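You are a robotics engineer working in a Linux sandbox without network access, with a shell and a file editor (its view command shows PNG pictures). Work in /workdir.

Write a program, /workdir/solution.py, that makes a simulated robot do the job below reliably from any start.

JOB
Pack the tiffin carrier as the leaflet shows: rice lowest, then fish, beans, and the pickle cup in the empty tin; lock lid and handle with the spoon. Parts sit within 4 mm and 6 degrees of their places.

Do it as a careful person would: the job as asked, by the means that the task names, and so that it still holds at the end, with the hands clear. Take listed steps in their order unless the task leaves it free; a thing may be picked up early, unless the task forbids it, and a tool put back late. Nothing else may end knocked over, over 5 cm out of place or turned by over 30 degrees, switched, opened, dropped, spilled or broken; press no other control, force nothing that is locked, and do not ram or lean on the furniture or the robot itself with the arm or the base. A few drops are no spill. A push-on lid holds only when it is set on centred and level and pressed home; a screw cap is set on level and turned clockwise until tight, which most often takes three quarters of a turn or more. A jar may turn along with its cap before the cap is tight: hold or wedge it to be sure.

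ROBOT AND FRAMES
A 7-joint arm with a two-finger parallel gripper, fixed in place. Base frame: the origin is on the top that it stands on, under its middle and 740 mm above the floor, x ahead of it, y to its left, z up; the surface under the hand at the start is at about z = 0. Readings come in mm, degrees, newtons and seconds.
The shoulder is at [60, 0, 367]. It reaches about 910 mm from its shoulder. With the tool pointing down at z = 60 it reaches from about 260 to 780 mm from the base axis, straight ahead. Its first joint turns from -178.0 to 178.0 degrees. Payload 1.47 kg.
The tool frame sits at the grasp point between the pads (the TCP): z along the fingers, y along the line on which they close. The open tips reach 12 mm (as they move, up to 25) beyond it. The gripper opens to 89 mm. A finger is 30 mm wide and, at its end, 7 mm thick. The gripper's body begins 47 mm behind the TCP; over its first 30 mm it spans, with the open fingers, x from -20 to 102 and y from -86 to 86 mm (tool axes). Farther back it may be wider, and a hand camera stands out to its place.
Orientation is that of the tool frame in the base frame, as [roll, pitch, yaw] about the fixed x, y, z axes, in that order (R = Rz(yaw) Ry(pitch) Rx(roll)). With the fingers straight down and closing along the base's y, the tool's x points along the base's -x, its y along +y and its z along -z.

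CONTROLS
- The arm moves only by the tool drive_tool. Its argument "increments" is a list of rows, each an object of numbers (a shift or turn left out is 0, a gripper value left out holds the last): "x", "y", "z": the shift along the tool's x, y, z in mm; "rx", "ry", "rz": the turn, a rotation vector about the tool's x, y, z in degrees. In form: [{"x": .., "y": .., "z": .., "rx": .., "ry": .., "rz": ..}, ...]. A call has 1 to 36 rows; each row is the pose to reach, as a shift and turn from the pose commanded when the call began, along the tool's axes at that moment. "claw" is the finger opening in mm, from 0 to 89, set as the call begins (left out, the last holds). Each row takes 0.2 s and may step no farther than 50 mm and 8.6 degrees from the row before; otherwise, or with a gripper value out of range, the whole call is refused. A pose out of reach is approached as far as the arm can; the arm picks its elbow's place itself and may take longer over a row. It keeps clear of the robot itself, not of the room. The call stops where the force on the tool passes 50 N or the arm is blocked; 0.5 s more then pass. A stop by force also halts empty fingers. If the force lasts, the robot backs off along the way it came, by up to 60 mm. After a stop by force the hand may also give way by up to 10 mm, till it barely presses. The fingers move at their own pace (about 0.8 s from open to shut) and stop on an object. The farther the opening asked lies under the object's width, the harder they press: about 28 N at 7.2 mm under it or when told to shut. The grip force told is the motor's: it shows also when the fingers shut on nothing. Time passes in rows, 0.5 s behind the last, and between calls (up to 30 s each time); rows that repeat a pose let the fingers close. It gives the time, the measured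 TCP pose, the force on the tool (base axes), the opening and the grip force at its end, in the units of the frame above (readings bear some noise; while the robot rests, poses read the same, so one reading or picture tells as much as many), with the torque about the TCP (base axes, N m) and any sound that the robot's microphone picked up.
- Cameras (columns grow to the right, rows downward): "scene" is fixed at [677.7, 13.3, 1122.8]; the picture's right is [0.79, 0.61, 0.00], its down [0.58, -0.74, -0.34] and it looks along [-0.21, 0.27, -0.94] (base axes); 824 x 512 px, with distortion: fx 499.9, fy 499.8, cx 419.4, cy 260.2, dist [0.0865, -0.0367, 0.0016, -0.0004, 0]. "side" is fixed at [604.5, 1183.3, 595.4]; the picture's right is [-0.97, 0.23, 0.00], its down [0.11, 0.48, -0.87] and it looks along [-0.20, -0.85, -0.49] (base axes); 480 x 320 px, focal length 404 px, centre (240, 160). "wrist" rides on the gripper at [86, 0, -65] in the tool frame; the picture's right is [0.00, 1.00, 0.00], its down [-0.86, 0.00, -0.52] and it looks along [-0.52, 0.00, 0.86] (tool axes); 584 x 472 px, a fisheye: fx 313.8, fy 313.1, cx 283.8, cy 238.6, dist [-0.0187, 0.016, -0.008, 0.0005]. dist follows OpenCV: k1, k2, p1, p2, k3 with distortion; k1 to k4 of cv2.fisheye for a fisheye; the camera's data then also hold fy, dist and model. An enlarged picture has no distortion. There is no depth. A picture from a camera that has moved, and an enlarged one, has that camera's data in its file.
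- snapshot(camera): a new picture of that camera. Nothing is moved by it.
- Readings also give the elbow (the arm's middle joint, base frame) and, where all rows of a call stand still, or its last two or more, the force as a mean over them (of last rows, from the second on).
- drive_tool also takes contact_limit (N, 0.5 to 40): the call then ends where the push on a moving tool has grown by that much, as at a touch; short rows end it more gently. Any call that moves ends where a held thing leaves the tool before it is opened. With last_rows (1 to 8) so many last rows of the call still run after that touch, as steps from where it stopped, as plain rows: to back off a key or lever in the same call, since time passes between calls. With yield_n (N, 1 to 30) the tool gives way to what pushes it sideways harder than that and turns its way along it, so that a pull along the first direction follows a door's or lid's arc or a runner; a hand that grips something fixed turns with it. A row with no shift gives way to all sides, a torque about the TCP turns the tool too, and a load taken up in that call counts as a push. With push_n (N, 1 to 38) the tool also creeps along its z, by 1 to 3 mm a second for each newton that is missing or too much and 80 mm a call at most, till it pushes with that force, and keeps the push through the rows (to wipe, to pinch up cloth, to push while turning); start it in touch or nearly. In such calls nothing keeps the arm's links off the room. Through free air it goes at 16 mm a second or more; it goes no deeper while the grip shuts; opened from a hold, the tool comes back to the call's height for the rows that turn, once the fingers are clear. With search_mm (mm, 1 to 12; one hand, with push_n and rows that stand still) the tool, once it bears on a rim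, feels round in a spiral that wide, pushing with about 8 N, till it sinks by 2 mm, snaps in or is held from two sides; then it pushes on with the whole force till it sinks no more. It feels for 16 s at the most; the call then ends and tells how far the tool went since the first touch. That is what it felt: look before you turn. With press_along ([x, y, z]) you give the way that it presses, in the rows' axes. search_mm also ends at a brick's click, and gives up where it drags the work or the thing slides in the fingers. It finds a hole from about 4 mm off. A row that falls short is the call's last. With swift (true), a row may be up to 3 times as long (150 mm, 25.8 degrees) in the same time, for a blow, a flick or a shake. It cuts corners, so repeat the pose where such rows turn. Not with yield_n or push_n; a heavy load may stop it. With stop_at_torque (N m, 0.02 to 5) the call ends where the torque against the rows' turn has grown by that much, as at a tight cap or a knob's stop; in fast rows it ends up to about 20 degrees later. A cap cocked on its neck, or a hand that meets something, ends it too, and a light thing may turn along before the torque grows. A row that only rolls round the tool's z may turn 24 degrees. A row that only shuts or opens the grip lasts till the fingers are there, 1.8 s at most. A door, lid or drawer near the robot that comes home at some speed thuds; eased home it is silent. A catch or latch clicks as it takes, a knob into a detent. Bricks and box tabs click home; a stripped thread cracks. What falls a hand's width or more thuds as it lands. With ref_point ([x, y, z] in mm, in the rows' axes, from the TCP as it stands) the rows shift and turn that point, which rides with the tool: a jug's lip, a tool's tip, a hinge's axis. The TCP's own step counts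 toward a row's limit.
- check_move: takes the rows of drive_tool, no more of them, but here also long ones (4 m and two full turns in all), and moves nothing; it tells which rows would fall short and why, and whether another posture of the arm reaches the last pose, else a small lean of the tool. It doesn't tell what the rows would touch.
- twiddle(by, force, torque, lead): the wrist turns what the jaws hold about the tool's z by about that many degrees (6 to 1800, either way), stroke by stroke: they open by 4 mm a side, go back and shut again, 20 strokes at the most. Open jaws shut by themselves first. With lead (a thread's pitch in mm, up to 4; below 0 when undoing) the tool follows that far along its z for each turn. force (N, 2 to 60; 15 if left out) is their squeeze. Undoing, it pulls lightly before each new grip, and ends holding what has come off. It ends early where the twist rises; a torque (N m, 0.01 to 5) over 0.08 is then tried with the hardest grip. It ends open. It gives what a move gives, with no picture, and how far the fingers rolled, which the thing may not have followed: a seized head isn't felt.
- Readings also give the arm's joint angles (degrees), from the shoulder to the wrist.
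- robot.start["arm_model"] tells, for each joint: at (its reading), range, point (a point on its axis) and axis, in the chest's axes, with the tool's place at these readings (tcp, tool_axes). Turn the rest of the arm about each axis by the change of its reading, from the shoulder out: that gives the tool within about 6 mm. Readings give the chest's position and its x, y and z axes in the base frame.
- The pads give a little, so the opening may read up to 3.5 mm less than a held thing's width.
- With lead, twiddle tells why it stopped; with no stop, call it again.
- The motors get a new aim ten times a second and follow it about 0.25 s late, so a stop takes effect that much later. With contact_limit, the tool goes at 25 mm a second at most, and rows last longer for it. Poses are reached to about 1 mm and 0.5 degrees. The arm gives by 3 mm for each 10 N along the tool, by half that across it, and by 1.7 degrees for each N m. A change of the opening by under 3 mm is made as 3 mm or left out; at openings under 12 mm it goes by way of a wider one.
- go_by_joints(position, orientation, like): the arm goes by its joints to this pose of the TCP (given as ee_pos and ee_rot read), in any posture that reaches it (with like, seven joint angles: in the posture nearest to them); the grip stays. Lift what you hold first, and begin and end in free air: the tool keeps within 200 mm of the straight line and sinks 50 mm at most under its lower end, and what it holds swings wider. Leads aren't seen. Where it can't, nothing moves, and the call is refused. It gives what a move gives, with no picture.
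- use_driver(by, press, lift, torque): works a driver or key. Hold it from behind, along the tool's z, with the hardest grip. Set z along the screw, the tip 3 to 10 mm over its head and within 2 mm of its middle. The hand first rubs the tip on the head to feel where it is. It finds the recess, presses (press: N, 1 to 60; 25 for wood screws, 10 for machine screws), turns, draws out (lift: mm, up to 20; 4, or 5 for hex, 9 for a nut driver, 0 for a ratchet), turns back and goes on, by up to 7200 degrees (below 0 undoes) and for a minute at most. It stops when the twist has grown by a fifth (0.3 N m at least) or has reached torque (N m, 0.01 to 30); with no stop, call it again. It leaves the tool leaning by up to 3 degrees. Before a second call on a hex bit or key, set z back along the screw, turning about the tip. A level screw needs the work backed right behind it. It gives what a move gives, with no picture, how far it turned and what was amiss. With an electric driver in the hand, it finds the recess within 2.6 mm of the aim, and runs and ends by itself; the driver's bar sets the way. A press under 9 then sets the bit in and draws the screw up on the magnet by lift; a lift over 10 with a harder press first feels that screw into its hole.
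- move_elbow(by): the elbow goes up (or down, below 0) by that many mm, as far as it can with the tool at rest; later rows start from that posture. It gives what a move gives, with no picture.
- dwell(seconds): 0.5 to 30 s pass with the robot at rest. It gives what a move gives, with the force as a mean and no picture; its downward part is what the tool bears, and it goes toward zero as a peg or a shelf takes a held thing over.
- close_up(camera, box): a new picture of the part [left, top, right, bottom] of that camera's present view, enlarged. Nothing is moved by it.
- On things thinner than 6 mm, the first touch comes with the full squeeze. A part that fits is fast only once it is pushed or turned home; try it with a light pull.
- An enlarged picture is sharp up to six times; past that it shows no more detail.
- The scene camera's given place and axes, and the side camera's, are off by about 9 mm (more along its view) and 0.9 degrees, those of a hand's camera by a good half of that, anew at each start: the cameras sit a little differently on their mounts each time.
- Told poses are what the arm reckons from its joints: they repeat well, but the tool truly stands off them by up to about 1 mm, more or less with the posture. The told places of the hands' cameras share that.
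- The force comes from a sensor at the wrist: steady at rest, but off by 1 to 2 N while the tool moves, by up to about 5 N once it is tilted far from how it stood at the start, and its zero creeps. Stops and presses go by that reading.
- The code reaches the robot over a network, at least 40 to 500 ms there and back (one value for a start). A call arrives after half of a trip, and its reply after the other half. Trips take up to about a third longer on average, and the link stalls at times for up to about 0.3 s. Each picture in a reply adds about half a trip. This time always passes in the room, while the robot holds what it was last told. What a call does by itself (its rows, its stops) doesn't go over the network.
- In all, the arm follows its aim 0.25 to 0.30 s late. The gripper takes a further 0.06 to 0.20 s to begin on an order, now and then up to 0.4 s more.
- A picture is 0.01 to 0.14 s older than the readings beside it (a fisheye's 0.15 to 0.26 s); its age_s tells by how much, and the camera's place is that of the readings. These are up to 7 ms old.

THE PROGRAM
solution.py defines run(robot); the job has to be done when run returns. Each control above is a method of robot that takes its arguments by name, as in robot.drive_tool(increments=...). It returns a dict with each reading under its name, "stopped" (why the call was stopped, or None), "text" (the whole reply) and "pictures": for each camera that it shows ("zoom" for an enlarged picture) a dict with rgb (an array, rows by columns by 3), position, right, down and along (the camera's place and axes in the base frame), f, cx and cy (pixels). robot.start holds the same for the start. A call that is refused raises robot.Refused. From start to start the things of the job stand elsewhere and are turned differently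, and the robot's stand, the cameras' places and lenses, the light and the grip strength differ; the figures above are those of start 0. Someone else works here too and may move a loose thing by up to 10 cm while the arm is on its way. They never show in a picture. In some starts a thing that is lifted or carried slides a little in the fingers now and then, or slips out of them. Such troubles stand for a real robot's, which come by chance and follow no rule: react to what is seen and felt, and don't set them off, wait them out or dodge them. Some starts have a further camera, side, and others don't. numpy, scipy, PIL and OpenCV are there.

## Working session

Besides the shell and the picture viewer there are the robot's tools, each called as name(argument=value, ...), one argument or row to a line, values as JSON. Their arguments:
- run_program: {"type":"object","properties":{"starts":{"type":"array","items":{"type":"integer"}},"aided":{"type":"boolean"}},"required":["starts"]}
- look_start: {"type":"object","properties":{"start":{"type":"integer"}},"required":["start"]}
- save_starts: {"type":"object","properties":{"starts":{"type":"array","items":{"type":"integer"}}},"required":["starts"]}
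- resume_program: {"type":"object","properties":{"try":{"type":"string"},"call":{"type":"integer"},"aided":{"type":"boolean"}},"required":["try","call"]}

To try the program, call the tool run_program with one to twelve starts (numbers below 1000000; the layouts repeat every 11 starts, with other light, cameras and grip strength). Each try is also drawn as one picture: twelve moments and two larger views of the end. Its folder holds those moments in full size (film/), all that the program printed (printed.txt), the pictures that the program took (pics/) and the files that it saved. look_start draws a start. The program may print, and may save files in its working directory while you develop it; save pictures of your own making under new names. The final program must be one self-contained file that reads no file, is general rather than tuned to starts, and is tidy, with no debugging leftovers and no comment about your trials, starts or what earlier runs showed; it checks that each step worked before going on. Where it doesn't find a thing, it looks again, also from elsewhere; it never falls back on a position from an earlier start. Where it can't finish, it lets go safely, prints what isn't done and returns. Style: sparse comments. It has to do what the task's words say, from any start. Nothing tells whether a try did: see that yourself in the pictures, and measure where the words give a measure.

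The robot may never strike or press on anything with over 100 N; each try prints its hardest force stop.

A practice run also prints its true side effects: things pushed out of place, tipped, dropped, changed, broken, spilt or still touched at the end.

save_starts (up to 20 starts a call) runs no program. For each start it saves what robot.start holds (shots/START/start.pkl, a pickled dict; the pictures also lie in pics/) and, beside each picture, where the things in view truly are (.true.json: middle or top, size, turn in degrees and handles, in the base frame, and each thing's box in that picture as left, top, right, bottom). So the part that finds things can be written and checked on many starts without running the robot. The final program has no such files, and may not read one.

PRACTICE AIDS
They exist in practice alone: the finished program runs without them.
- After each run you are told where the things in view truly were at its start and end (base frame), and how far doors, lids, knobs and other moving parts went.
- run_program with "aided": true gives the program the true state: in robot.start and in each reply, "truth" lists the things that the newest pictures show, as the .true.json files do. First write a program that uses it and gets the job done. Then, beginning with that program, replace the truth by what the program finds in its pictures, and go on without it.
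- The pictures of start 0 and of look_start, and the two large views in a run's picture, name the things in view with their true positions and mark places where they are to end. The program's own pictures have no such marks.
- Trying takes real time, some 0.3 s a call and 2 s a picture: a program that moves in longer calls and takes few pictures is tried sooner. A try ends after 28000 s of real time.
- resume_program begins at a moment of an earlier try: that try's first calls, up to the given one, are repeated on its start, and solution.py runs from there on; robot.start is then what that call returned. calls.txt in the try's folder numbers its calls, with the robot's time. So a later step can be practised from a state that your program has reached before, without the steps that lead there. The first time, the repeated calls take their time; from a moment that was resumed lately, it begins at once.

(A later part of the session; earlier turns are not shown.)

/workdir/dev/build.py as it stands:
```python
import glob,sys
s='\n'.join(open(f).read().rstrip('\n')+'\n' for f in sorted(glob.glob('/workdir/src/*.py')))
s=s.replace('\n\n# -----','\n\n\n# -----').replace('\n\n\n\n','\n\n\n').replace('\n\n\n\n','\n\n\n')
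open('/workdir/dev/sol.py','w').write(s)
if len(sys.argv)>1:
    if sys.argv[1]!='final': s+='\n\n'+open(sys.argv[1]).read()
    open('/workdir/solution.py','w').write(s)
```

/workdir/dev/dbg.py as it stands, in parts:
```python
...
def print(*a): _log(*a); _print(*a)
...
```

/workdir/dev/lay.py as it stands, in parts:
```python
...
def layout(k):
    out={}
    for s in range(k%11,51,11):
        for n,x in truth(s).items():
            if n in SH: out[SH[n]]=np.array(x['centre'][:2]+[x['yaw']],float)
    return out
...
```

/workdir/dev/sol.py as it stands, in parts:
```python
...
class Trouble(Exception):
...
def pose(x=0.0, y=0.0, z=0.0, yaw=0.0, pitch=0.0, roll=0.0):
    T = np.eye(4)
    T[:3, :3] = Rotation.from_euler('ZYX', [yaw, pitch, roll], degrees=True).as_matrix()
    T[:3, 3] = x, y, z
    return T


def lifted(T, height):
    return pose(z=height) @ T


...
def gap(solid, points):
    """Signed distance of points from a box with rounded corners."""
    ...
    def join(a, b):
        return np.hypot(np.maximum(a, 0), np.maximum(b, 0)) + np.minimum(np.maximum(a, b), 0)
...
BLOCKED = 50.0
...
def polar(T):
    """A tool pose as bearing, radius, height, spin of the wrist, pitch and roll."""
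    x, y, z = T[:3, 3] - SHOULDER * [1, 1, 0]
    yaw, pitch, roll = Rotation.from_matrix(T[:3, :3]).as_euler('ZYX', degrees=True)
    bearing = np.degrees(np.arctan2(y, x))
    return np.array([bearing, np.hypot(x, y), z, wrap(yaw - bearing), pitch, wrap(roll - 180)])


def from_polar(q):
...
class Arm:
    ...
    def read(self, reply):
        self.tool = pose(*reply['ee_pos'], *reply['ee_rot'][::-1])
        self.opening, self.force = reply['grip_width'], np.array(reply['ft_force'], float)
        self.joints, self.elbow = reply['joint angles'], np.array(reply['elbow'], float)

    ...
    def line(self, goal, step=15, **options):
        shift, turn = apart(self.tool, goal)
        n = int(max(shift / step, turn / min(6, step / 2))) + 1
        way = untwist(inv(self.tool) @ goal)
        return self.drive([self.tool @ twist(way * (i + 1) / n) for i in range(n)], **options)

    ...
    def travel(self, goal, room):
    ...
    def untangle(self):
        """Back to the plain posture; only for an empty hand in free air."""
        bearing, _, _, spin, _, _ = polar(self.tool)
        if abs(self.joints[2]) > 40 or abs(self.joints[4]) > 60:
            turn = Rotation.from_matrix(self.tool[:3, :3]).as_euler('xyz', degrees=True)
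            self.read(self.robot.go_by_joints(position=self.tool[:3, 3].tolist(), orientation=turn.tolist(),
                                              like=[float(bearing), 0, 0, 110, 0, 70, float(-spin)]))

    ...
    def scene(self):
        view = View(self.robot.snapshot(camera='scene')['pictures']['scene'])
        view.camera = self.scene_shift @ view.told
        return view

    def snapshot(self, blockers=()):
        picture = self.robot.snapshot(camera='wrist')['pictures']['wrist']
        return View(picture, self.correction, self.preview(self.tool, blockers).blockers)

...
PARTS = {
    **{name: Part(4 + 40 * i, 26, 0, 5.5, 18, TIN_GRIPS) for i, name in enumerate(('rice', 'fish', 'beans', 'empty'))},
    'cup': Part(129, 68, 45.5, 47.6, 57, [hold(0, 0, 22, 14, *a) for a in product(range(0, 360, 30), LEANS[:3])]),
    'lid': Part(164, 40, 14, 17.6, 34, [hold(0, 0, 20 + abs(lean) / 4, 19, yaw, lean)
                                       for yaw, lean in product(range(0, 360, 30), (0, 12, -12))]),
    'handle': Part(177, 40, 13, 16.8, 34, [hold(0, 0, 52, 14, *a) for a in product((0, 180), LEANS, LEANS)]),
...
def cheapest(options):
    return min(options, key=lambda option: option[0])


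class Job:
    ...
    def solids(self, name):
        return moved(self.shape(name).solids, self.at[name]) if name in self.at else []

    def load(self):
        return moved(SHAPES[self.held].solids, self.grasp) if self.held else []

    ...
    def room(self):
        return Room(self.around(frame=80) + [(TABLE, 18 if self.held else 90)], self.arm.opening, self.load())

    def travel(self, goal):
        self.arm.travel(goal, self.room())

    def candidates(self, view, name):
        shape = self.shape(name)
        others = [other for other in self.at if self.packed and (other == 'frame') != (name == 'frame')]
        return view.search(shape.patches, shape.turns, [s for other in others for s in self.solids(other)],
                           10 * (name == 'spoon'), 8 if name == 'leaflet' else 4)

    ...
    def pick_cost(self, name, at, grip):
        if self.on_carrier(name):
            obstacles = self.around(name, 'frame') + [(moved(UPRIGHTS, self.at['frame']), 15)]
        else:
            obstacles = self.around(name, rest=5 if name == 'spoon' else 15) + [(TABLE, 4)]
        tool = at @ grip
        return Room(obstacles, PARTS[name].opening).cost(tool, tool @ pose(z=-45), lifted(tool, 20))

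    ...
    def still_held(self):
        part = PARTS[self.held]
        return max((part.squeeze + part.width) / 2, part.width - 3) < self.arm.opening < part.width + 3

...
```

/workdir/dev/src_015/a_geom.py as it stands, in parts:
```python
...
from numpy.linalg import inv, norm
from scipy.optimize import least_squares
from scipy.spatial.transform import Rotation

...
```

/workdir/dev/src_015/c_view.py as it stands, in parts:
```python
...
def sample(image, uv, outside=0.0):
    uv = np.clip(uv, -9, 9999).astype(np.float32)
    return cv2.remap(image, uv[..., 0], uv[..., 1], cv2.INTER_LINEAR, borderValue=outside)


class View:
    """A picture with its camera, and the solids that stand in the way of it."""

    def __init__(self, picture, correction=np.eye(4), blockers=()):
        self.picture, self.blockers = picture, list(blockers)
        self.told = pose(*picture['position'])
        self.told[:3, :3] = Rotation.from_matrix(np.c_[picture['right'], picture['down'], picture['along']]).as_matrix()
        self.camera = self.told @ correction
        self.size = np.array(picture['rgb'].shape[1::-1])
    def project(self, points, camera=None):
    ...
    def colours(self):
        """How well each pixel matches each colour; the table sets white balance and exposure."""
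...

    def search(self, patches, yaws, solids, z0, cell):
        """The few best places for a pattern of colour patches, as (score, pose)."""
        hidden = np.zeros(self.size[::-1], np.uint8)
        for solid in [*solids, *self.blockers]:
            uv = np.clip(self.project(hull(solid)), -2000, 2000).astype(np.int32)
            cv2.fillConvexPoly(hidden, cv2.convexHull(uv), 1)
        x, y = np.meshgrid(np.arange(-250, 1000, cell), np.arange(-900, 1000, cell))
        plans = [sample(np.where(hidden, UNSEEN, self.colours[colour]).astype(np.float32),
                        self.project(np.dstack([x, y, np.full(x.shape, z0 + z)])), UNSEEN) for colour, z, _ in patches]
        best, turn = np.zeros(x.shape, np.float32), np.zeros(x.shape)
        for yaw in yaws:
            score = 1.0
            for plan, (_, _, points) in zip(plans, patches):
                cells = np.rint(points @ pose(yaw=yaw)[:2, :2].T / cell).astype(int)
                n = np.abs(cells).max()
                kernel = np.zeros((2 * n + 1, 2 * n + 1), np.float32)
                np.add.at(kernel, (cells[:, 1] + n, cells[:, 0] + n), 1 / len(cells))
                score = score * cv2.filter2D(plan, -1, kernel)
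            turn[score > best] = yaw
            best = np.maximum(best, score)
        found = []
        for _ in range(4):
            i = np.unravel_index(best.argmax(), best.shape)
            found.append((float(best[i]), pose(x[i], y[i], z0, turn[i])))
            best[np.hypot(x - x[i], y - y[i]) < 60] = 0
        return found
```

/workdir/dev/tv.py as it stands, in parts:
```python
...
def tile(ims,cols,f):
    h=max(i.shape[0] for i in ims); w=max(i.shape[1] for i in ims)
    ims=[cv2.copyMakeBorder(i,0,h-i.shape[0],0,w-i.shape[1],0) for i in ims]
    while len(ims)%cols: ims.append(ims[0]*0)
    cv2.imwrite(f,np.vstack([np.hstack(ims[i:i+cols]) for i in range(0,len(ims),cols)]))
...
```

View /workdir/pics/o1.png

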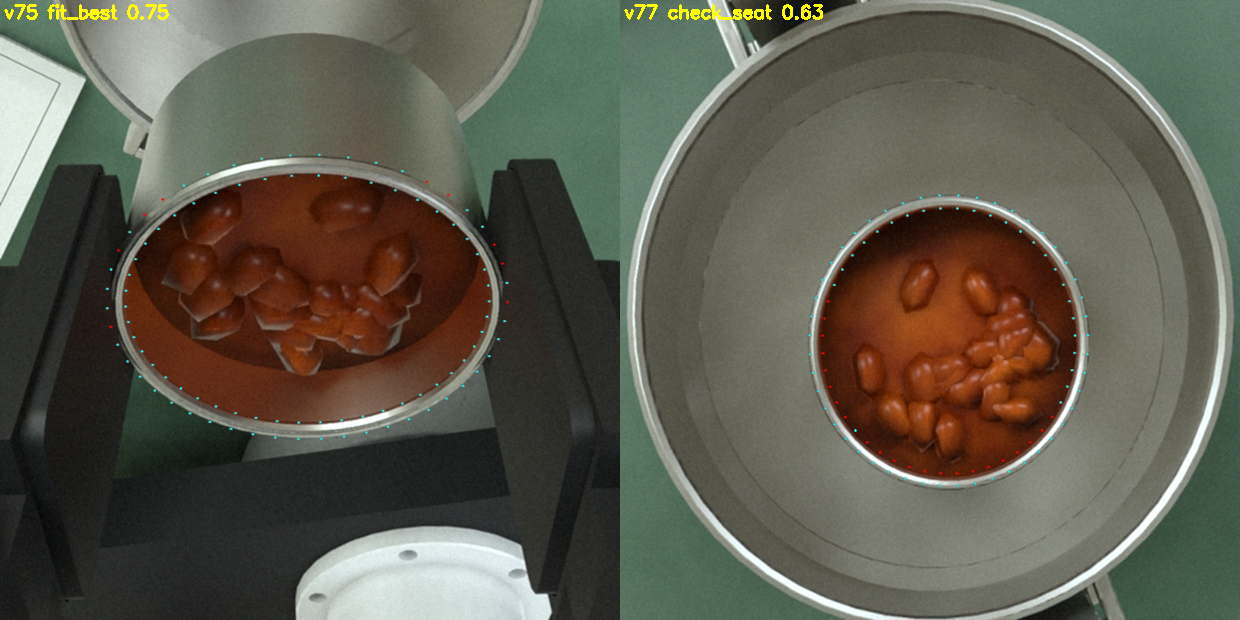

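View /workdir/pics/o.png

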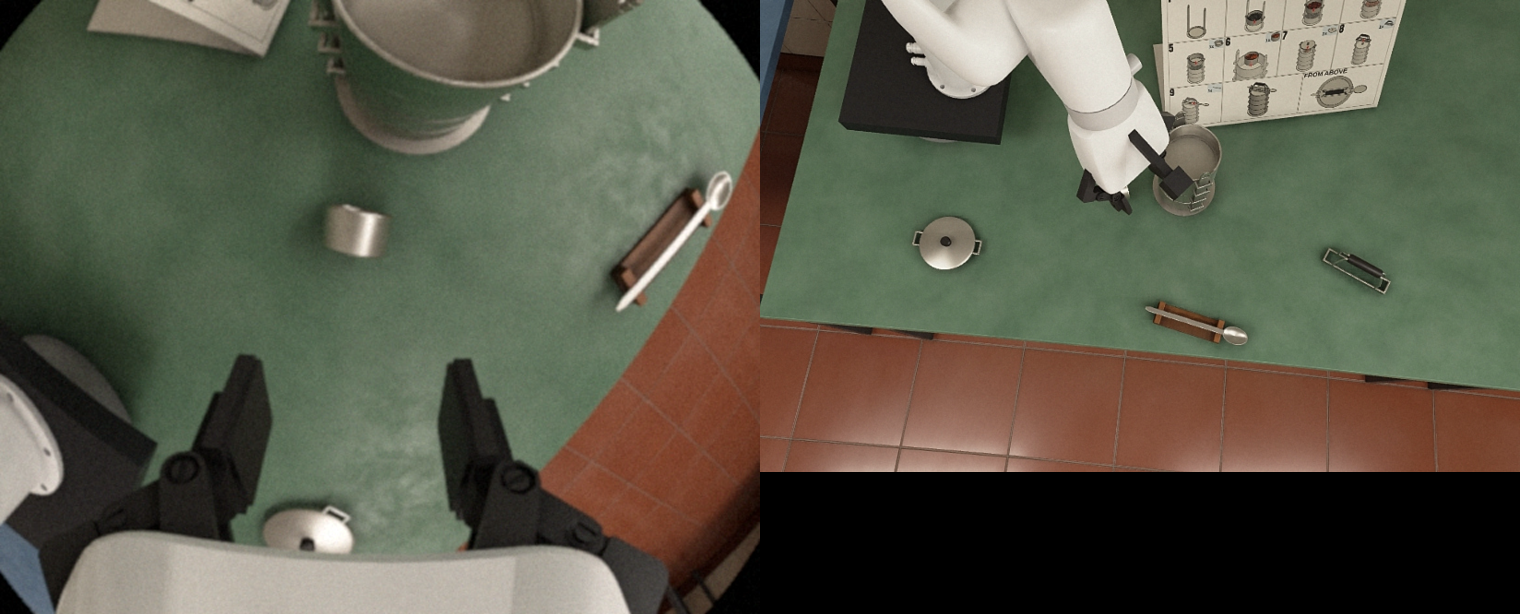

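```bash
cd /workdir; cat > dev/ex7.py <<'E'
# how parts land when let go at carrying height
def run(robot):
    j = Job(robot); arm = j.arm
    SH = {'carrier frame': 'frame', 'rice tin': 'rice', 'chilli fish tin': 'fish', 'bean tin': 'beans', 'empty tin': 'empty', 'pickle cup': 'cup', 'carrier lid': 'lid', 'carrying handle': 'handle', 'locking spoon': 'spoon', 'spoon rest': 'rest', 'leaflet': 'leaflet'}
    T = {}
    def look(cam='scene'):
        for t in robot.snapshot(camera=cam).get('truth') or []:
            n = SH[t['name']]; T[n] = t
            j.at[n] = pose(*t['centre'][:2], 14.2 if n == 'spoon' and t['foot_top_z'][0] > 10 else 0, t['yaw'])
    arm.line(lifted(arm.tool, 380 - arm.tool[2, 3]), 20)
    look(); j.at.pop('leaflet', None)
    b = polar(j.at['frame'])[0]
    arm.travel(from_polar([b - 20, 450, 380, 0, -20, 0])[0], j.room()); arm.untangle(); look(); look('wrist')
    lf = j.at.pop('leaflet', None)
    sc, L = j.candidates(arm.scene(), 'leaflet')[0]; j.at['leaflet'] = L
    rng = np.random.default_rng(int(abs(b) * 1000))
    out = []
    for name in ['cup', 'cup', 'cup', 'lid', 'spoon', 'handle', 'empty', 'rice']:
        try:
            if T[name]['tilt'] > 20 or T[name]['foot_top_z'][0] < -50: continue
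            lf = j.at['leaflet']
            at = j.at[name]
            cost, grip = cheapest((e + j.pick_cost(name, at, g), g) for e, g in PARTS[name].grips)
            if cost > BLOCKED: continue
            arm.grip(PARTS[name].opening)
            j.travel(at @ grip @ pose(z=-45)); arm.line(at @ grip, 8); arm.grip(PARTS[name].squeeze)
            j.held, j.grasp = name, inv(grip)
            arm.line(lifted(arm.tool, 20), 6)
            # free spot near the frame
            best = None
            for _ in range(300):
                a = rng.uniform(0, 6.3); p = j.at['frame'][:2, 3] + rng.uniform(150, 260) * np.array([np.cos(a), np.sin(a)])
                d = min(gap(s, np.array([[*p, 5.0]]))[0] for n in j.at if n != name for s in j.solids(n))
                r = norm(p - [60, 0]); 
                edge = (inv(lf) @ [*p, 0, 1])[1]
                if 300 < r < 600 and edge > -420 and (best is None or d > best[0]): best = d, p
            d, p = best
            q = polar(arm.tool); goal = from_polar([np.degrees(np.arctan2(p[1], p[0] - 60)), norm(p - [60, 0]), q[2] + (170 if name == 'spoon' else 215), *q[3:]])[0]
            goal[:2, 3] += p - (goal @ j.grasp)[:2, 3]
            j.travel(goal)
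            if not j.still_held(): out.append(f'{name}: slipped'); 
            arm.grip(PARTS[name].opening); j.held = None
            robot.dwell(seconds=2)
            look('wrist'); look(); j.at['leaflet'] = lf
            t = T[name]
            out.append(f"{name}: free {d:.0f} moved {norm(t['centre'][:2] - p):.0f} tilt {t['tilt']} z {t['centre'][2]}")
        except Trouble as e:
            out.append(f'{name}: {e}')
            arm.grip(60); j.held = None; arm.line(lifted(arm.tool, 380 - arm.tool[2, 3]), 20); look('wrist'); look(); j.at['leaflet'] = lf
    print('; '.join(out))
E
python3 dev/build.py dev/ex7.py; python3 - <<'E'
import json,glob
for s in (0,1,4): 
    for t in json.load(open(glob.glob(f'/workdir/shots/{s}/pics/*scene*.true.json')[0])) if 1 else []:
        if isinstance(t,dict) and t.get('name') in('leaflet','locking spoon'): print(t)
E
```

```text
(no output)
```

run_program(
  starts=[0,1,2,3,5,6,7,9],
  aided=true,
)

```text
start 0: the program ran to its end; ended at 214 s after 90 calls; force stops 0; side effects: tiffin rice was dropped, not set down; tiffin lid was dropped, not set down; tiffin pickle was dropped, not set down; tiffin handle was dropped, not set down; tiffin empty was dropped, not set down; picture: runs/017_start0/film.png
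truly, at the start (base frame, mm): carrier frame middle [347.0, 258.0, 106.0], turned -38.0 degrees; rice tin middle [556.0, 8.0, 23.0], turned 59.0 degrees; chilli fish tin middle [497.0, 540.0, 23.0], turned -136.0 degrees; bean tin middle [283.0, 82.0, 23.0], turned 65.0 degrees; empty tin middle [268.0, 480.0, 23.0], turned -59.0 degrees; pickle cup middle [407.0, 66.0, 15.0], turned -23.0 degrees; carrier lid middle [266.0, -117.0, 13.0], turned 79.0 degrees; carrying handle middle [263.0, 713.0, 30.0], turned 42.0 degrees; locking spoon middle [519.0, 228.0, 19.0], turned 80.0 degrees; spoon rest middle [517.0, 216.0, 10.0], turned 80.0 degrees
truly, at the end (base frame, mm): carrier frame middle [347.0, 258.0, 106.0], turned -38.0 degrees; rice tin middle [213.0, 477.0, 23.0], turned 96.0 degrees; chilli fish tin middle [498.0, 540.0, 23.0], turned -138.0 degrees; bean tin middle [283.0, 82.0, 23.0], turned 65.0 degrees; empty tin middle [568.0, 621.0, 41.0], turned -5.0 degrees; pickle cup middle [403.0, 411.0, 15.0], turned 15.0 degrees; carrier lid middle [422.0, 38.0, 13.0], turned 120.0 degrees; carrying handle middle [213.0, 264.0, 30.0], turned 42.0 degrees; locking spoon middle [502.0, 392.0, 2.0], turned 95.0 degrees; leaflet middle [62.0, 481.0, 133.0], turned 88.0 degrees; spoon rest middle [517.0, 216.0, 10.0], turned 80.0 degrees
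cup: free 99 moved 38 tilt 0 z 15.0; cup: free 99 moved 5 tilt 0 z 15.0; cup: free 100 moved 7 tilt 0 z 15.0; lid: free 91 moved 10 tilt 0 z 13.0; spoon: free 75 moved 13 tilt 2 z 2.0; handle: free 69 moved 19 tilt 0 z 30.0; empty: free 91 moved 236 tilt 29 z 41.0; rice: free 73 moved 165 tilt 0 z 23.0

start 1: the program ran to its end; ended at 204 s after 85 calls; force stops 0; side effects: tiffin pickle was dropped, not set down; tiffin rice was dropped, not set down; tiffin handle was dropped, not set down; picture: runs/017_start1/film.png
truly, at the start (base frame, mm): carrier frame middle [442.0, -19.0, 106.0], turned -41.0 degrees; rice tin middle [382.0, -203.0, 23.0], turned 146.0 degrees; chilli fish tin middle [682.0, 58.0, 23.0], turned 20.0 degrees; bean tin middle [259.0, -111.0, 23.0], turned 49.0 degrees; empty tin middle [532.0, 160.0, 23.0], turned -66.0 degrees; pickle cup middle [318.0, -296.0, 15.0], turned -68.0 degrees; carrier lid middle [151.0, -312.0, 13.0], turned -131.0 degrees; carrying handle middle [676.0, 308.0, 30.0], turned -178.0 degrees; locking spoon middle [557.0, -99.0, 19.0], turned 53.0 degrees; spoon rest middle [549.0, -109.0, 10.0], turned 53.0 degrees
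truly, at the end (base frame, mm): carrier frame middle [442.0, -19.0, 106.0], turned -41.0 degrees; rice tin middle [252.0, -463.0, 23.0], turned 145.0 degrees; chilli fish tin middle [682.0, 58.0, 23.0], turned 20.0 degrees; bean tin middle [259.0, -111.0, 23.0], turned 49.0 degrees; empty tin middle [560.0, 170.0, 23.0], turned -56.0 degrees; pickle cup middle [524.0, 18.0, 15.0], turned 18.0 degrees; carrier lid middle [152.0, -312.0, 13.0], turned -129.0 degrees; carrying handle middle [403.0, 77.0, 14.0], turned -131.0 degrees; locking spoon middle [557.0, -98.0, 19.0], turned 53.0 degrees; spoon rest middle [549.0, -109.0, 10.0], turned 53.0 degrees
cup: the place is out of reach; cup: the place is out of reach; cup: free 60 moved 271 tilt 0 z 15.0; lid: the place is out of reach; spoon: the place is out of reach; handle: free 58 moved 143 tilt 105 z 14.0; empty: the arm was stopped; rice: free 146 moved 230 tilt 0 z 23.0

start 2: the program ran to its end; ended at 161 s after 69 calls; force stops 0; side effects: tiffin rice was dropped, not set down; tiffin pickle was dropped, not set down; tiffin empty was dropped, not set down; tiffin lid was dropped, not set down; picture: runs/017_start2/film.png
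truly, at the start (base frame, mm): carrier frame middle [423.0, 133.0, 106.0], turned -64.0 degrees; rice tin middle [403.0, -111.0, 23.0], turned 32.0 degrees; chilli fish tin middle [750.0, 219.0, 23.0], turned 69.0 degrees; bean tin middle [240.0, 75.0, 23.0], turned 47.0 degrees; empty tin middle [586.0, 258.0, 23.0], turned -128.0 degrees; pickle cup middle [295.0, -322.0, 15.0], turned -143.0 degrees; carrier lid middle [227.0, -198.0, 13.0], turned 15.0 degrees; carrying handle middle [661.0, 400.0, 30.0], turned 55.0 degrees; locking spoon middle [558.0, -8.0, 19.0], turned 38.0 degrees; spoon rest middle [548.0, -16.0, 10.0], turned 38.0 degrees; leaflet middle [377.0, 462.0, 133.0], turned 51.0 degrees
truly, at the end (base frame, mm): carrier frame middle [423.0, 133.0, 106.0], turned -64.0 degrees; rice tin middle [314.0, 39.0, 23.0], turned -13.0 degrees; chilli fish tin middle [750.0, 219.0, 23.0], turned 69.0 degrees; bean tin middle [209.0, 114.0, 23.0], turned 57.0 degrees; empty tin middle [438.0, 340.0, 39.0], turned -110.0 degrees; pickle cup middle [458.0, 323.0, 34.0], turned -90.0 degrees; carrier lid middle [649.0, 157.0, 13.0], turned 21.0 degrees; carrying handle middle [658.0, 399.0, 30.0], turned 60.0 degrees; locking spoon middle [552.0, 1.0, 24.0], turned 40.0 degrees; spoon rest middle [548.0, -16.0, 10.0], turned 38.0 degrees
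cup: free 71 moved 105 tilt 90 z 29.0; lid: free 83 moved 20 tilt 0 z 13.0; spoon: the place is out of reach; handle: the place is out of reach; empty: free 74 moved 74 tilt 24 z 39.0; rice: free 138 moved 142 tilt 0 z 23.0

start 3: the program ran to its end; ended at 255 s after 95 calls; force stops 0; side effects: tiffin empty was dropped, not set down; tiffin lid was dropped, not set down; tiffin handle was dropped, not set down; tiffin pickle was dropped, not set down; tiffin rice was dropped, not set down; picture: runs/017_start3/film.png
truly, at the start (base frame, mm): carrier frame middle [432.0, 105.0, 106.0], turned 41.0 degrees; rice tin middle [385.0, -80.0, 23.0], turned -101.0 degrees; chilli fish tin middle [703.0, 281.0, 23.0], turned -151.0 degrees; bean tin middle [236.0, 54.0, 23.0], turned 48.0 degrees; empty tin middle [512.0, 220.0, 23.0], turned -40.0 degrees; pickle cup middle [349.0, -281.0, 15.0], turned 140.0 degrees; carrier lid middle [181.0, -150.0, 13.0], turned 91.0 degrees; carrying handle middle [553.0, 407.0, 30.0], turned -81.0 degrees; locking spoon middle [617.0, 8.0, 19.0], turned 43.0 degrees; leaflet middle [315.0, 430.0, 133.0], turned 42.0 degrees
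truly, at the end (base frame, mm): 
cup: free 77 moved 540 tilt 0 z 15.0; cup: slipped; cup: free 77 moved 534 tilt 0 z 15.0; cup: slipped; cup: free 72 moved 629 tilt 0 z 15.0; lid: free 73 moved 564 tilt 0 z 13.0; spoon: free 72 moved 359 tilt 0 z 19.0; handle: free 80 moved 86 tilt 0 z 30.0; empty: free 104 moved 75 tilt 0 z 23.0; rice: free 131 moved 36 tilt 0 z 23.0

start 5: the program ran to its end; ended at 244 s after 92 calls; force stops 0; side effects: tiffin empty was dropped, not set down; tiffin handle was dropped, not set down; tiffin pickle was dropped, not set down; tiffin lid was dropped, not set down; tiffin rice was dropped, not set down; picture: runs/017_start5/film.png
truly, at the start (base frame, mm): carrier frame middle [354.0, 261.0, 106.0], turned -111.0 degrees; rice tin middle [453.0, 60.0, 23.0], turned -164.0 degrees; chilli fish tin middle [453.0, 456.0, 23.0], turned -156.0 degrees; bean tin middle [274.0, 75.0, 23.0], turned -93.0 degrees; empty tin middle [251.0, 471.0, 23.0], turned 166.0 degrees; pickle cup middle [506.0, -92.0, 15.0], turned 167.0 degrees; carrier lid middle [239.0, -129.0, 13.0], turned 92.0 degrees; carrying handle middle [442.0, 650.0, 30.0], turned -69.0 degrees; locking spoon middle [485.0, 264.0, 19.0], turned 83.0 degrees; leaflet middle [16.0, 477.0, 133.0], turned 88.0 degrees
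truly, at the end (base frame, mm): carrier frame middle [354.0, 261.0, 106.0], turned -111.0 degrees; rice tin middle [145.0, 532.0, 23.0], turned -106.0 degrees; chilli fish tin middle [453.0, 456.0, 23.0], turned -156.0 degrees; bean tin middle [273.0, 75.0, 23.0], turned -93.0 degrees; empty tin middle [159.0, 344.0, 38.0], turned 159.0 degrees; pickle cup middle [223.0, 353.0, 15.0], turned -99.0 degrees; carrier lid middle [188.0, 271.0, 13.0], turned -141.0 degrees; carrying handle middle [356.0, 84.0, 14.0], turned -94.0 degrees; locking spoon middle [350.0, 522.0, 2.0], turned 103.0 degrees; leaflet middle [-37.0, 479.0, 133.0], turned 96.0 degrees
cup: free 85 moved 21 tilt 0 z 15.0; cup: free 92 moved 67 tilt 0 z 15.0; cup: free 90 moved 21 tilt 0 z 15.0; lid: free 52 moved 24 tilt 0 z 13.0; spoon: free 62 moved 7 tilt 2 z 2.0; handle: free 44 moved 51 tilt 105 z 14.0; empty: free 94 moved 146 tilt 22 z 38.0; rice: free 108 moved 108 tilt 0 z 23.0

start 6: the program ran to its end; ended at 202 s after 73 calls; force stops 0; side effects: tiffin lid was dropped, not set down; tiffin rice was dropped, not set down; tiffin handle was dropped, not set down; tiffin empty was dropped, not set down; tiffin pickle was dropped, not set down; picture: runs/017_start6/film.png
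truly, at the start (base frame, mm): carrier frame middle [469.0, 60.0, 106.0], turned -24.0 degrees; rice tin middle [403.0, -206.0, 23.0], turned -120.0 degrees; chilli fish tin middle [659.0, 136.0, 23.0], turned 75.0 degrees; bean tin middle [281.0, -44.0, 23.0], turned 52.0 degrees; empty tin middle [552.0, 250.0, 23.0], turned 32.0 degrees; pickle cup middle [215.0, -336.0, 15.0], turned 119.0 degrees; carrier lid middle [131.0, -180.0, 13.0], turned 55.0 degrees; carrying handle middle [727.0, 319.0, 30.0], turned -13.0 degrees; locking spoon middle [553.0, -68.0, 19.0], turned 55.0 degrees; leaflet middle [259.0, 329.0, 133.0], turned 62.0 degrees
truly, at the end (base frame, mm): carrier frame middle [469.0, 59.0, 106.0], turned -24.0 degrees; rice tin middle [417.0, 140.0, 33.0], turned -45.0 degrees; chilli fish tin middle [670.0, 130.0, 23.0], turned 80.0 degrees; bean tin middle [281.0, -44.0, 23.0], turned 52.0 degrees; empty tin middle [568.0, 109.0, 49.0], turned 24.0 degrees; pickle cup middle [491.0, 49.0, 21.0], turned -130.0 degrees; carrier lid middle [411.0, 199.0, 13.0], turned 103.0 degrees; carrying handle middle [482.0, 320.0, 14.0], turned 40.0 degrees; locking spoon middle [389.0, -89.0, 2.0], turned 39.0 degrees; leaflet middle [259.0, 329.0, 133.0], turned 62.0 degrees; spoon rest middle [546.0, -78.0, 10.0], turned 55.0 degrees
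cup: free 78 moved 174 tilt 175 z 21.0; lid: free 92 moved 4 tilt 0 z 13.0; spoon: free 65 moved 4 tilt 2 z 2.0; handle: free 58 moved 61 tilt 169 z 30.0; empty: free 68 moved 105 tilt 90 z 49.0; rice: free 102 moved 215 tilt 176 z 33.0

start 7: the program ran to its end; ended at 241 s after 89 calls; force stops 0; side effects: tiffin empty was dropped, not set down; tiffin pickle was dropped, not set down; tiffin rice was dropped, not set down; tiffin lid was dropped, not set down; tiffin handle was dropped, not set down; picture: runs/017_start7/film.png
truly, at the start (base frame, mm): carrier frame middle [243.0, 305.0, 106.0], turned -180.0 degrees; rice tin middle [481.0, 11.0, 23.0], turned 126.0 degrees; chilli fish tin middle [435.0, 470.0, 23.0], turned 34.0 degrees; bean tin middle [205.0, 116.0, 23.0], turned 55.0 degrees; empty tin middle [252.0, 489.0, 23.0], turned 136.0 degrees; pickle cup middle [366.0, -161.0, 15.0], turned -33.0 degrees; carrier lid middle [249.0, -116.0, 13.0], turned 78.0 degrees; carrying handle middle [216.0, 726.0, 30.0], turned 18.0 degrees; locking spoon middle [356.0, 237.0, 19.0], turned 77.0 degrees; leaflet middle [22.0, 476.0, 133.0], turned 95.0 degrees
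truly, at the end (base frame, mm): carrier frame middle [243.0, 305.0, 106.0], turned -180.0 degrees; rice tin middle [233.0, 454.0, 23.0], turned -17.0 degrees; chilli fish tin middle [435.0, 470.0, 23.0], turned 34.0 degrees; bean tin middle [205.0, 116.0, 23.0], turned 55.0 degrees; empty tin middle [428.0, 742.0, 23.0], turned 143.0 degrees; pickle cup middle [495.0, 295.0, 15.0], turned 35.0 degrees; carrier lid middle [460.0, 161.0, 13.0], turned 143.0 degrees; carrying handle middle [173.0, 413.0, 30.0], turned -72.0 degrees; locking spoon middle [356.0, 239.0, 19.0], turned 78.0 degrees; leaflet middle [-9.0, 463.0, 133.0], turned 95.0 degrees; spoon rest middle [354.0, 225.0, 10.0], turned 77.0 degrees
cup: slipped; cup: free 113 moved 502 tilt 0 z 15.0; cup: free 114 moved 23 tilt 0 z 15.0; cup: free 109 moved 4 tilt 0 z 15.0; lid: free 96 moved 2 tilt 0 z 13.0; spoon: the place is out of reach; handle: free 91 moved 94 tilt 0 z 30.0; empty: free 118 moved 245 tilt 180 z 23.0; rice: free 110 moved 93 tilt 0 z 23.0

start 9: the program ran to its end; ended at 165 s after 72 calls; force stops 0; side effects: tiffin pickle on the floor; tiffin lid on the floor; tiffin handle on the floor; tiffin spoon on the floor; tiffin handle was dropped, not set down; tiffin rice was dropped, not set down; picture: runs/017_start9/film.png
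truly, at the start (base frame, mm): carrier frame middle [442.0, 45.0, 106.0], turned -35.0 degrees; rice tin middle [336.0, -207.0, 23.0], turned -33.0 degrees; chilli fish tin middle [670.0, 80.0, 23.0], turned -151.0 degrees; bean tin middle [294.0, -34.0, 23.0], turned -128.0 degrees; empty tin middle [565.0, 172.0, 23.0], turned 39.0 degrees; pickle cup middle [304.0, -380.0, 15.0], turned 86.0 degrees; carrier lid middle [164.0, -337.0, 13.0], turned 84.0 degrees; carrying handle middle [771.0, 171.0, 30.0], turned 118.0 degrees; locking spoon middle [522.0, -75.0, 19.0], turned 42.0 degrees; spoon rest middle [513.0, -83.0, 10.0], turned 42.0 degrees
truly, at the end (base frame, mm): carrier frame middle [442.0, 49.0, 106.0], turned -34.0 degrees; rice tin middle [492.0, -41.0, 25.0], turned -12.0 degrees; chilli fish tin middle [670.0, 80.0, 23.0], turned -151.0 degrees; bean tin middle [294.0, -34.0, 23.0], turned -128.0 degrees; empty tin middle [575.0, 253.0, 23.0], turned 42.0 degrees; pickle cup middle [641.0, -179.0, -725.0], turned 148.0 degrees; carrier lid middle [1591.0, -702.0, -727.0], turned -163.0 degrees; carrying handle middle [864.0, 19.0, -726.0], turned -123.0 degrees; locking spoon middle [801.0, 249.0, -738.0], turned -58.0 degrees; spoon rest middle [687.0, -25.0, 10.0], turned 58.0 degrees
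cup: free 93 moved 62 tilt 0 z -725.0; lid: free 72 moved 1131 tilt 0 z -727.0; spoon: free 70 moved 40 tilt 2 z 2.0; handle: free 65 moved 397 tilt 105 z -726.0; empty: free 108 moved 41 tilt 0 z 23.0; rice: free 115 moved 216 tilt 178 z 25.0
```

```bash
cd /workdir/dev; cat tv.py | head -40; cat t_route.py | head -50; ls ../shots | wc -l; ls ../shots/3 ../shots/3/pics
```

```text
import sys,pickle,time; sys.path.insert(0,'/workdir/dev')
from sol import *; from lay import layout,SH
np.set_printoptions(precision=2,suppress=True,linewidth=170)
def load(f,he=None):
    d=pickle.load(open(f,'rb')); v=View(d['pic']); T=pose(*d['p']); T[:3,:3]=d['R']; v.tool=T; v.d=d
    if he is not None:
        Rt=d['R']; v.camera=v.told.copy(); v.camera[:3,3]+=Rt@he[:3]; v.camera[:3,:3]=Rt@Rotation.from_rotvec(he[3:6],degrees=True).as_matrix()@Rt.T@v.told[:3,:3]
    return v
def overlay(v,edges,solids,f,k=1.5,txt=''):
    im=cv2.resize(v.picture['rgb'][:,:,::-1],None,fx=k,fy=k,interpolation=cv2.INTER_CUBIC)
    e=shifted(edges,f.pose); e=e[v.sees(e[:,:3],moved(solids,f.pose))]
    if len(e):
        uv,n,s=trace(v,e)
        for p in uv: cv2.circle(im,tuple(np.round(((p+.5)*k-.5)*16).astype(int)),10,(0,0,255),-1,cv2.LINE_AA,4)
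    if len(f.edges):
        for p in trace(v,shifted(f.edges,f.pose))[0]: cv2.circle(im,tuple(np.round(((p+.5)*k-.5)*16).astype(int)),10,(255,255,0),-1,cv2.LINE_AA,4)
    cv2.putText(im,txt+' %.2f'%f.support,(4,18),0,.6,(0,255,255),2)
    return im
def tile(ims,cols,f):
    h=max(i.shape[0] for i in ims); w=max(i.shape[1] for i in ims)
    ims=[cv2.copyMakeBorder(i,0,h-i.shape[0],0,w-i.shape[1],0) for i in ims]
    while len(ims)%cols: ims.append(ims[0]*0)
    cv2.imwrite(f,np.vstack([np.hstack(ims[i:i+cols]) for i in range(0,len(ims),cols)]))
def show(T): return np.r_[T[:3,3],Rotation.from_matrix(T[:3,:3]).as_euler('ZYX',degrees=True)]
from tv import *
class Rb:
    def __init__(s,k): s.start=pickle.load(open(f'/workdir/shots/{k}/start.pkl','rb'))
ks=[int(a) for a in sys.argv[1:]]; ims=[]
COL=[(200,200,200),(0,0,255),(0,200,0),(255,200,0),(0,128,255),(255,0,255),(255,0,0),(0,255,255)]
for col,k in enumerate(ks):
    L=layout(k); j=Job(Rb(k)); im=np.zeros((1000,520,3),np.uint8)
    px=lambda p:np.c_[60+p[:,0]*.5,360-p[:,1]*.45].astype(np.int32)
    j.at={n:pose(*v[:2],14.2*(n=='spoon'),v[2]) for n,v in L.items() if n!='rest'}; j.rest=j.at['spoon']
    for s in STAND+[s for n,T in j.at.items() for s in moved(SHAPES[n].solids,T)]:
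        cv2.polylines(im,[cv2.convexHull(px(hull(s)))],True,(90,90,90))
    for n,c_ in zip(PARTS,COL):
        c,g=j.best_grip(n,j.at[n]); pc,way=j.placings(n,inv(g))[0]
        if c<BLOCKED:
            j.held=n; j.grasp=inv(g); j.arm.tool=lifted(j.at[n]@g,20); j.arm.opening=PARTS[n].width
            out=[]
            j.travel=lambda T: out.append(T); j.measure=lambda *a,**k:(None,Fit(None,1,None,None))
            j.sight(j.at['frame']@(pose(z=250,yaw=heading(way[0])) if n=='spoon' else way[0])@g)
            t=time.time(); R=j.room(); kn=R.route(polar(j.arm.tool),polar(out[0])); t=time.time()-t
            w=np.linspace(0,progress(kn)[-1],60); T=along(kn,w); P=(T@inv(g))[:,:3,3]
            cv2.polylines(im,[px(P)],False,c_,1,cv2.LINE_AA); cv2.polylines(im,[np.c_[w*.5,990-P[:,2]*.8].astype(np.int32)],False,c_,1,cv2.LINE_AA)
            print(k,n,'%.1fs'%t,'len %.0f'%w[-1],'clear',R.clearance(T).min(0).round(), 'end', (inv(j.at['frame'])@out[0]@inv(g))[:3,3].round())
        j.held=None; j.packed[n]=way[-1]; del j.at[n]
    ims.append(im)
tile(ims,len(ims),'/workdir/pics/o.png')
51
../shots/3:
pics
start.pkl

../shots/3/pics:
000_scene.json
000_scene.png
000_scene.true.json
000_side.json
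000_side.png
000_side.true.json
000_wrist.json
000_wrist.png
000_wrist.true.json
```

```bash
cd /workdir; python3 - <<'E'
p='src/c_view.py'; s=open(p).read()
s=s.replace('''    def search(self, patches, yaws, solids, z0, cell):''','''    def table_sides(self):
        """The edges of the table top as rows (a, b, c): a x + b y + c is how far a point lies beyond."""
        x, y = plan_grid(8)
        green = sample(self.colours['table'], self.project(np.dstack([x, y, 0 * x]))) > 0.5
        green = binary_opening(green, iterations=3)
        return ConvexHull(np.c_[x[green], y[green]]).equations

    def search(self, patches, yaws, solids, z0, cell):''')
s=s.replace("x, y = np.meshgrid(np.arange(-250, 1000, cell), np.arange(-900, 1000, cell))","x, y = plan_grid(cell)")
s=s.replace('''class View:''','''def plan_grid(cell):
    return np.meshgrid(np.arange(-250, 1000, cell), np.arange(-900, 1000, cell))


class View:''')
open(p,'w').write(s)
p='src/a_geom.py'; s=open(p).read()
s=s.replace("from scipy.optimize import least_squares\n","from scipy.ndimage import binary_opening\nfrom scipy.optimize import least_squares\nfrom scipy.spatial import ConvexHull\n")
open(p,'w').write(s)
E
python3 dev/build.py; cd dev; cat > t_edge.py <<'E'
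from tv import *
ims=[]
for k in map(int,sys.argv[1:]):
    st=pickle.load(open(f'/workdir/shots/{k}/start.pkl','rb')); v=View(st['pictures']['scene']); eq=v.table_sides()
    x,y=plan_grid(4); uv=v.project(np.dstack([x,y,0*x])); im=sample(v.picture['rgb'],uv)[:,:,::-1].copy()
    d=(np.dstack([x,y,np.ones_like(x)])@eq.T).max(-1)
    im[np.abs(d)<3]=(0,0,255); im[np.abs(d+150)<2]=(0,255,255)
    L=layout(k); print(k,{n:round(-(eq@[*L[n][:2],1]).max()) for n in L})
    ims.append(cv2.resize(im[::-1],None,fx=.8,fy=.8))
tile(ims,6,'/workdir/pics/o.png')
E
python3 t_edge.py 0 1 2 3 4 5 6 7 8 9 10 26
```

```text
0 {'frame': 251, 'rice': 42, 'fish': 101, 'beans': 315, 'empty': 330, 'cup': 191, 'lid': 272, 'handle': 227, 'spoon': 79, 'rest': 81, 'leaflet': 280}
1 {'frame': 256, 'rice': 167, 'fish': 142, 'beans': 244, 'empty': 320, 'cup': 146, 'lid': 193, 'handle': 220, 'spoon': 118, 'rest': 116, 'leaflet': 229}
2 {'frame': 322, 'rice': 164, 'fish': 152, 'beans': 347, 'empty': 296, 'cup': 91, 'lid': 227, 'handle': 337, 'spoon': 127, 'rest': 129, 'leaflet': 167}
3 {'frame': 237, 'rice': 142, 'fish': 165, 'beans': 342, 'empty': 260, 'cup': 28, 'lid': 240, 'handle': 360, 'spoon': 37, 'leaflet': 277, 'rest': 38}
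4 {'frame': 287, 'rice': 115, 'fish': 240, 'beans': 337, 'empty': 296, 'cup': 174, 'lid': 237, 'handle': 135, 'spoon': 49, 'rest': 51, 'leaflet': 126}
5 {'frame': 219, 'rice': 118, 'fish': 121, 'beans': 297, 'empty': 323, 'cup': 63, 'lid': 295, 'handle': 132, 'spoon': 88, 'leaflet': 234, 'rest': 90}
6 {'frame': 224, 'rice': 84, 'fish': 143, 'beans': 285, 'empty': 299, 'cup': 126, 'lid': 286, 'handle': 223, 'spoon': 74, 'leaflet': 148, 'rest': 72}
7 {'frame': 312, 'rice': 76, 'fish': 119, 'beans': 351, 'empty': 301, 'cup': 182, 'lid': 270, 'handle': 222, 'spoon': 200, 'leaflet': 272, 'rest': 202}
8 {'frame': 297, 'rice': 105, 'fish': 149, 'beans': 273, 'empty': 320, 'cup': 42, 'lid': 144, 'handle': 158, 'spoon': 34, 'leaflet': 186, 'rest': 37}
9 {'frame': 240, 'rice': 138, 'fish': 102, 'beans': 290, 'empty': 241, 'cup': 38, 'lid': 168, 'handle': 94, 'spoon': 99, 'rest': 100, 'leaflet': 132}
10 {'frame': 229, 'rice': 77, 'fish': 107, 'beans': 305, 'empty': 253, 'cup': 49, 'lid': 330, 'handle': 116, 'spoon': 69, 'rest': 68, 'leaflet': 382}
26 {'frame': 267, 'rice': 89, 'fish': 227, 'beans': 313, 'empty': 280, 'cup': 153, 'lid': 227, 'handle': 119, 'spoon': 28, 'rest': 30, 'leaflet': 212}
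```

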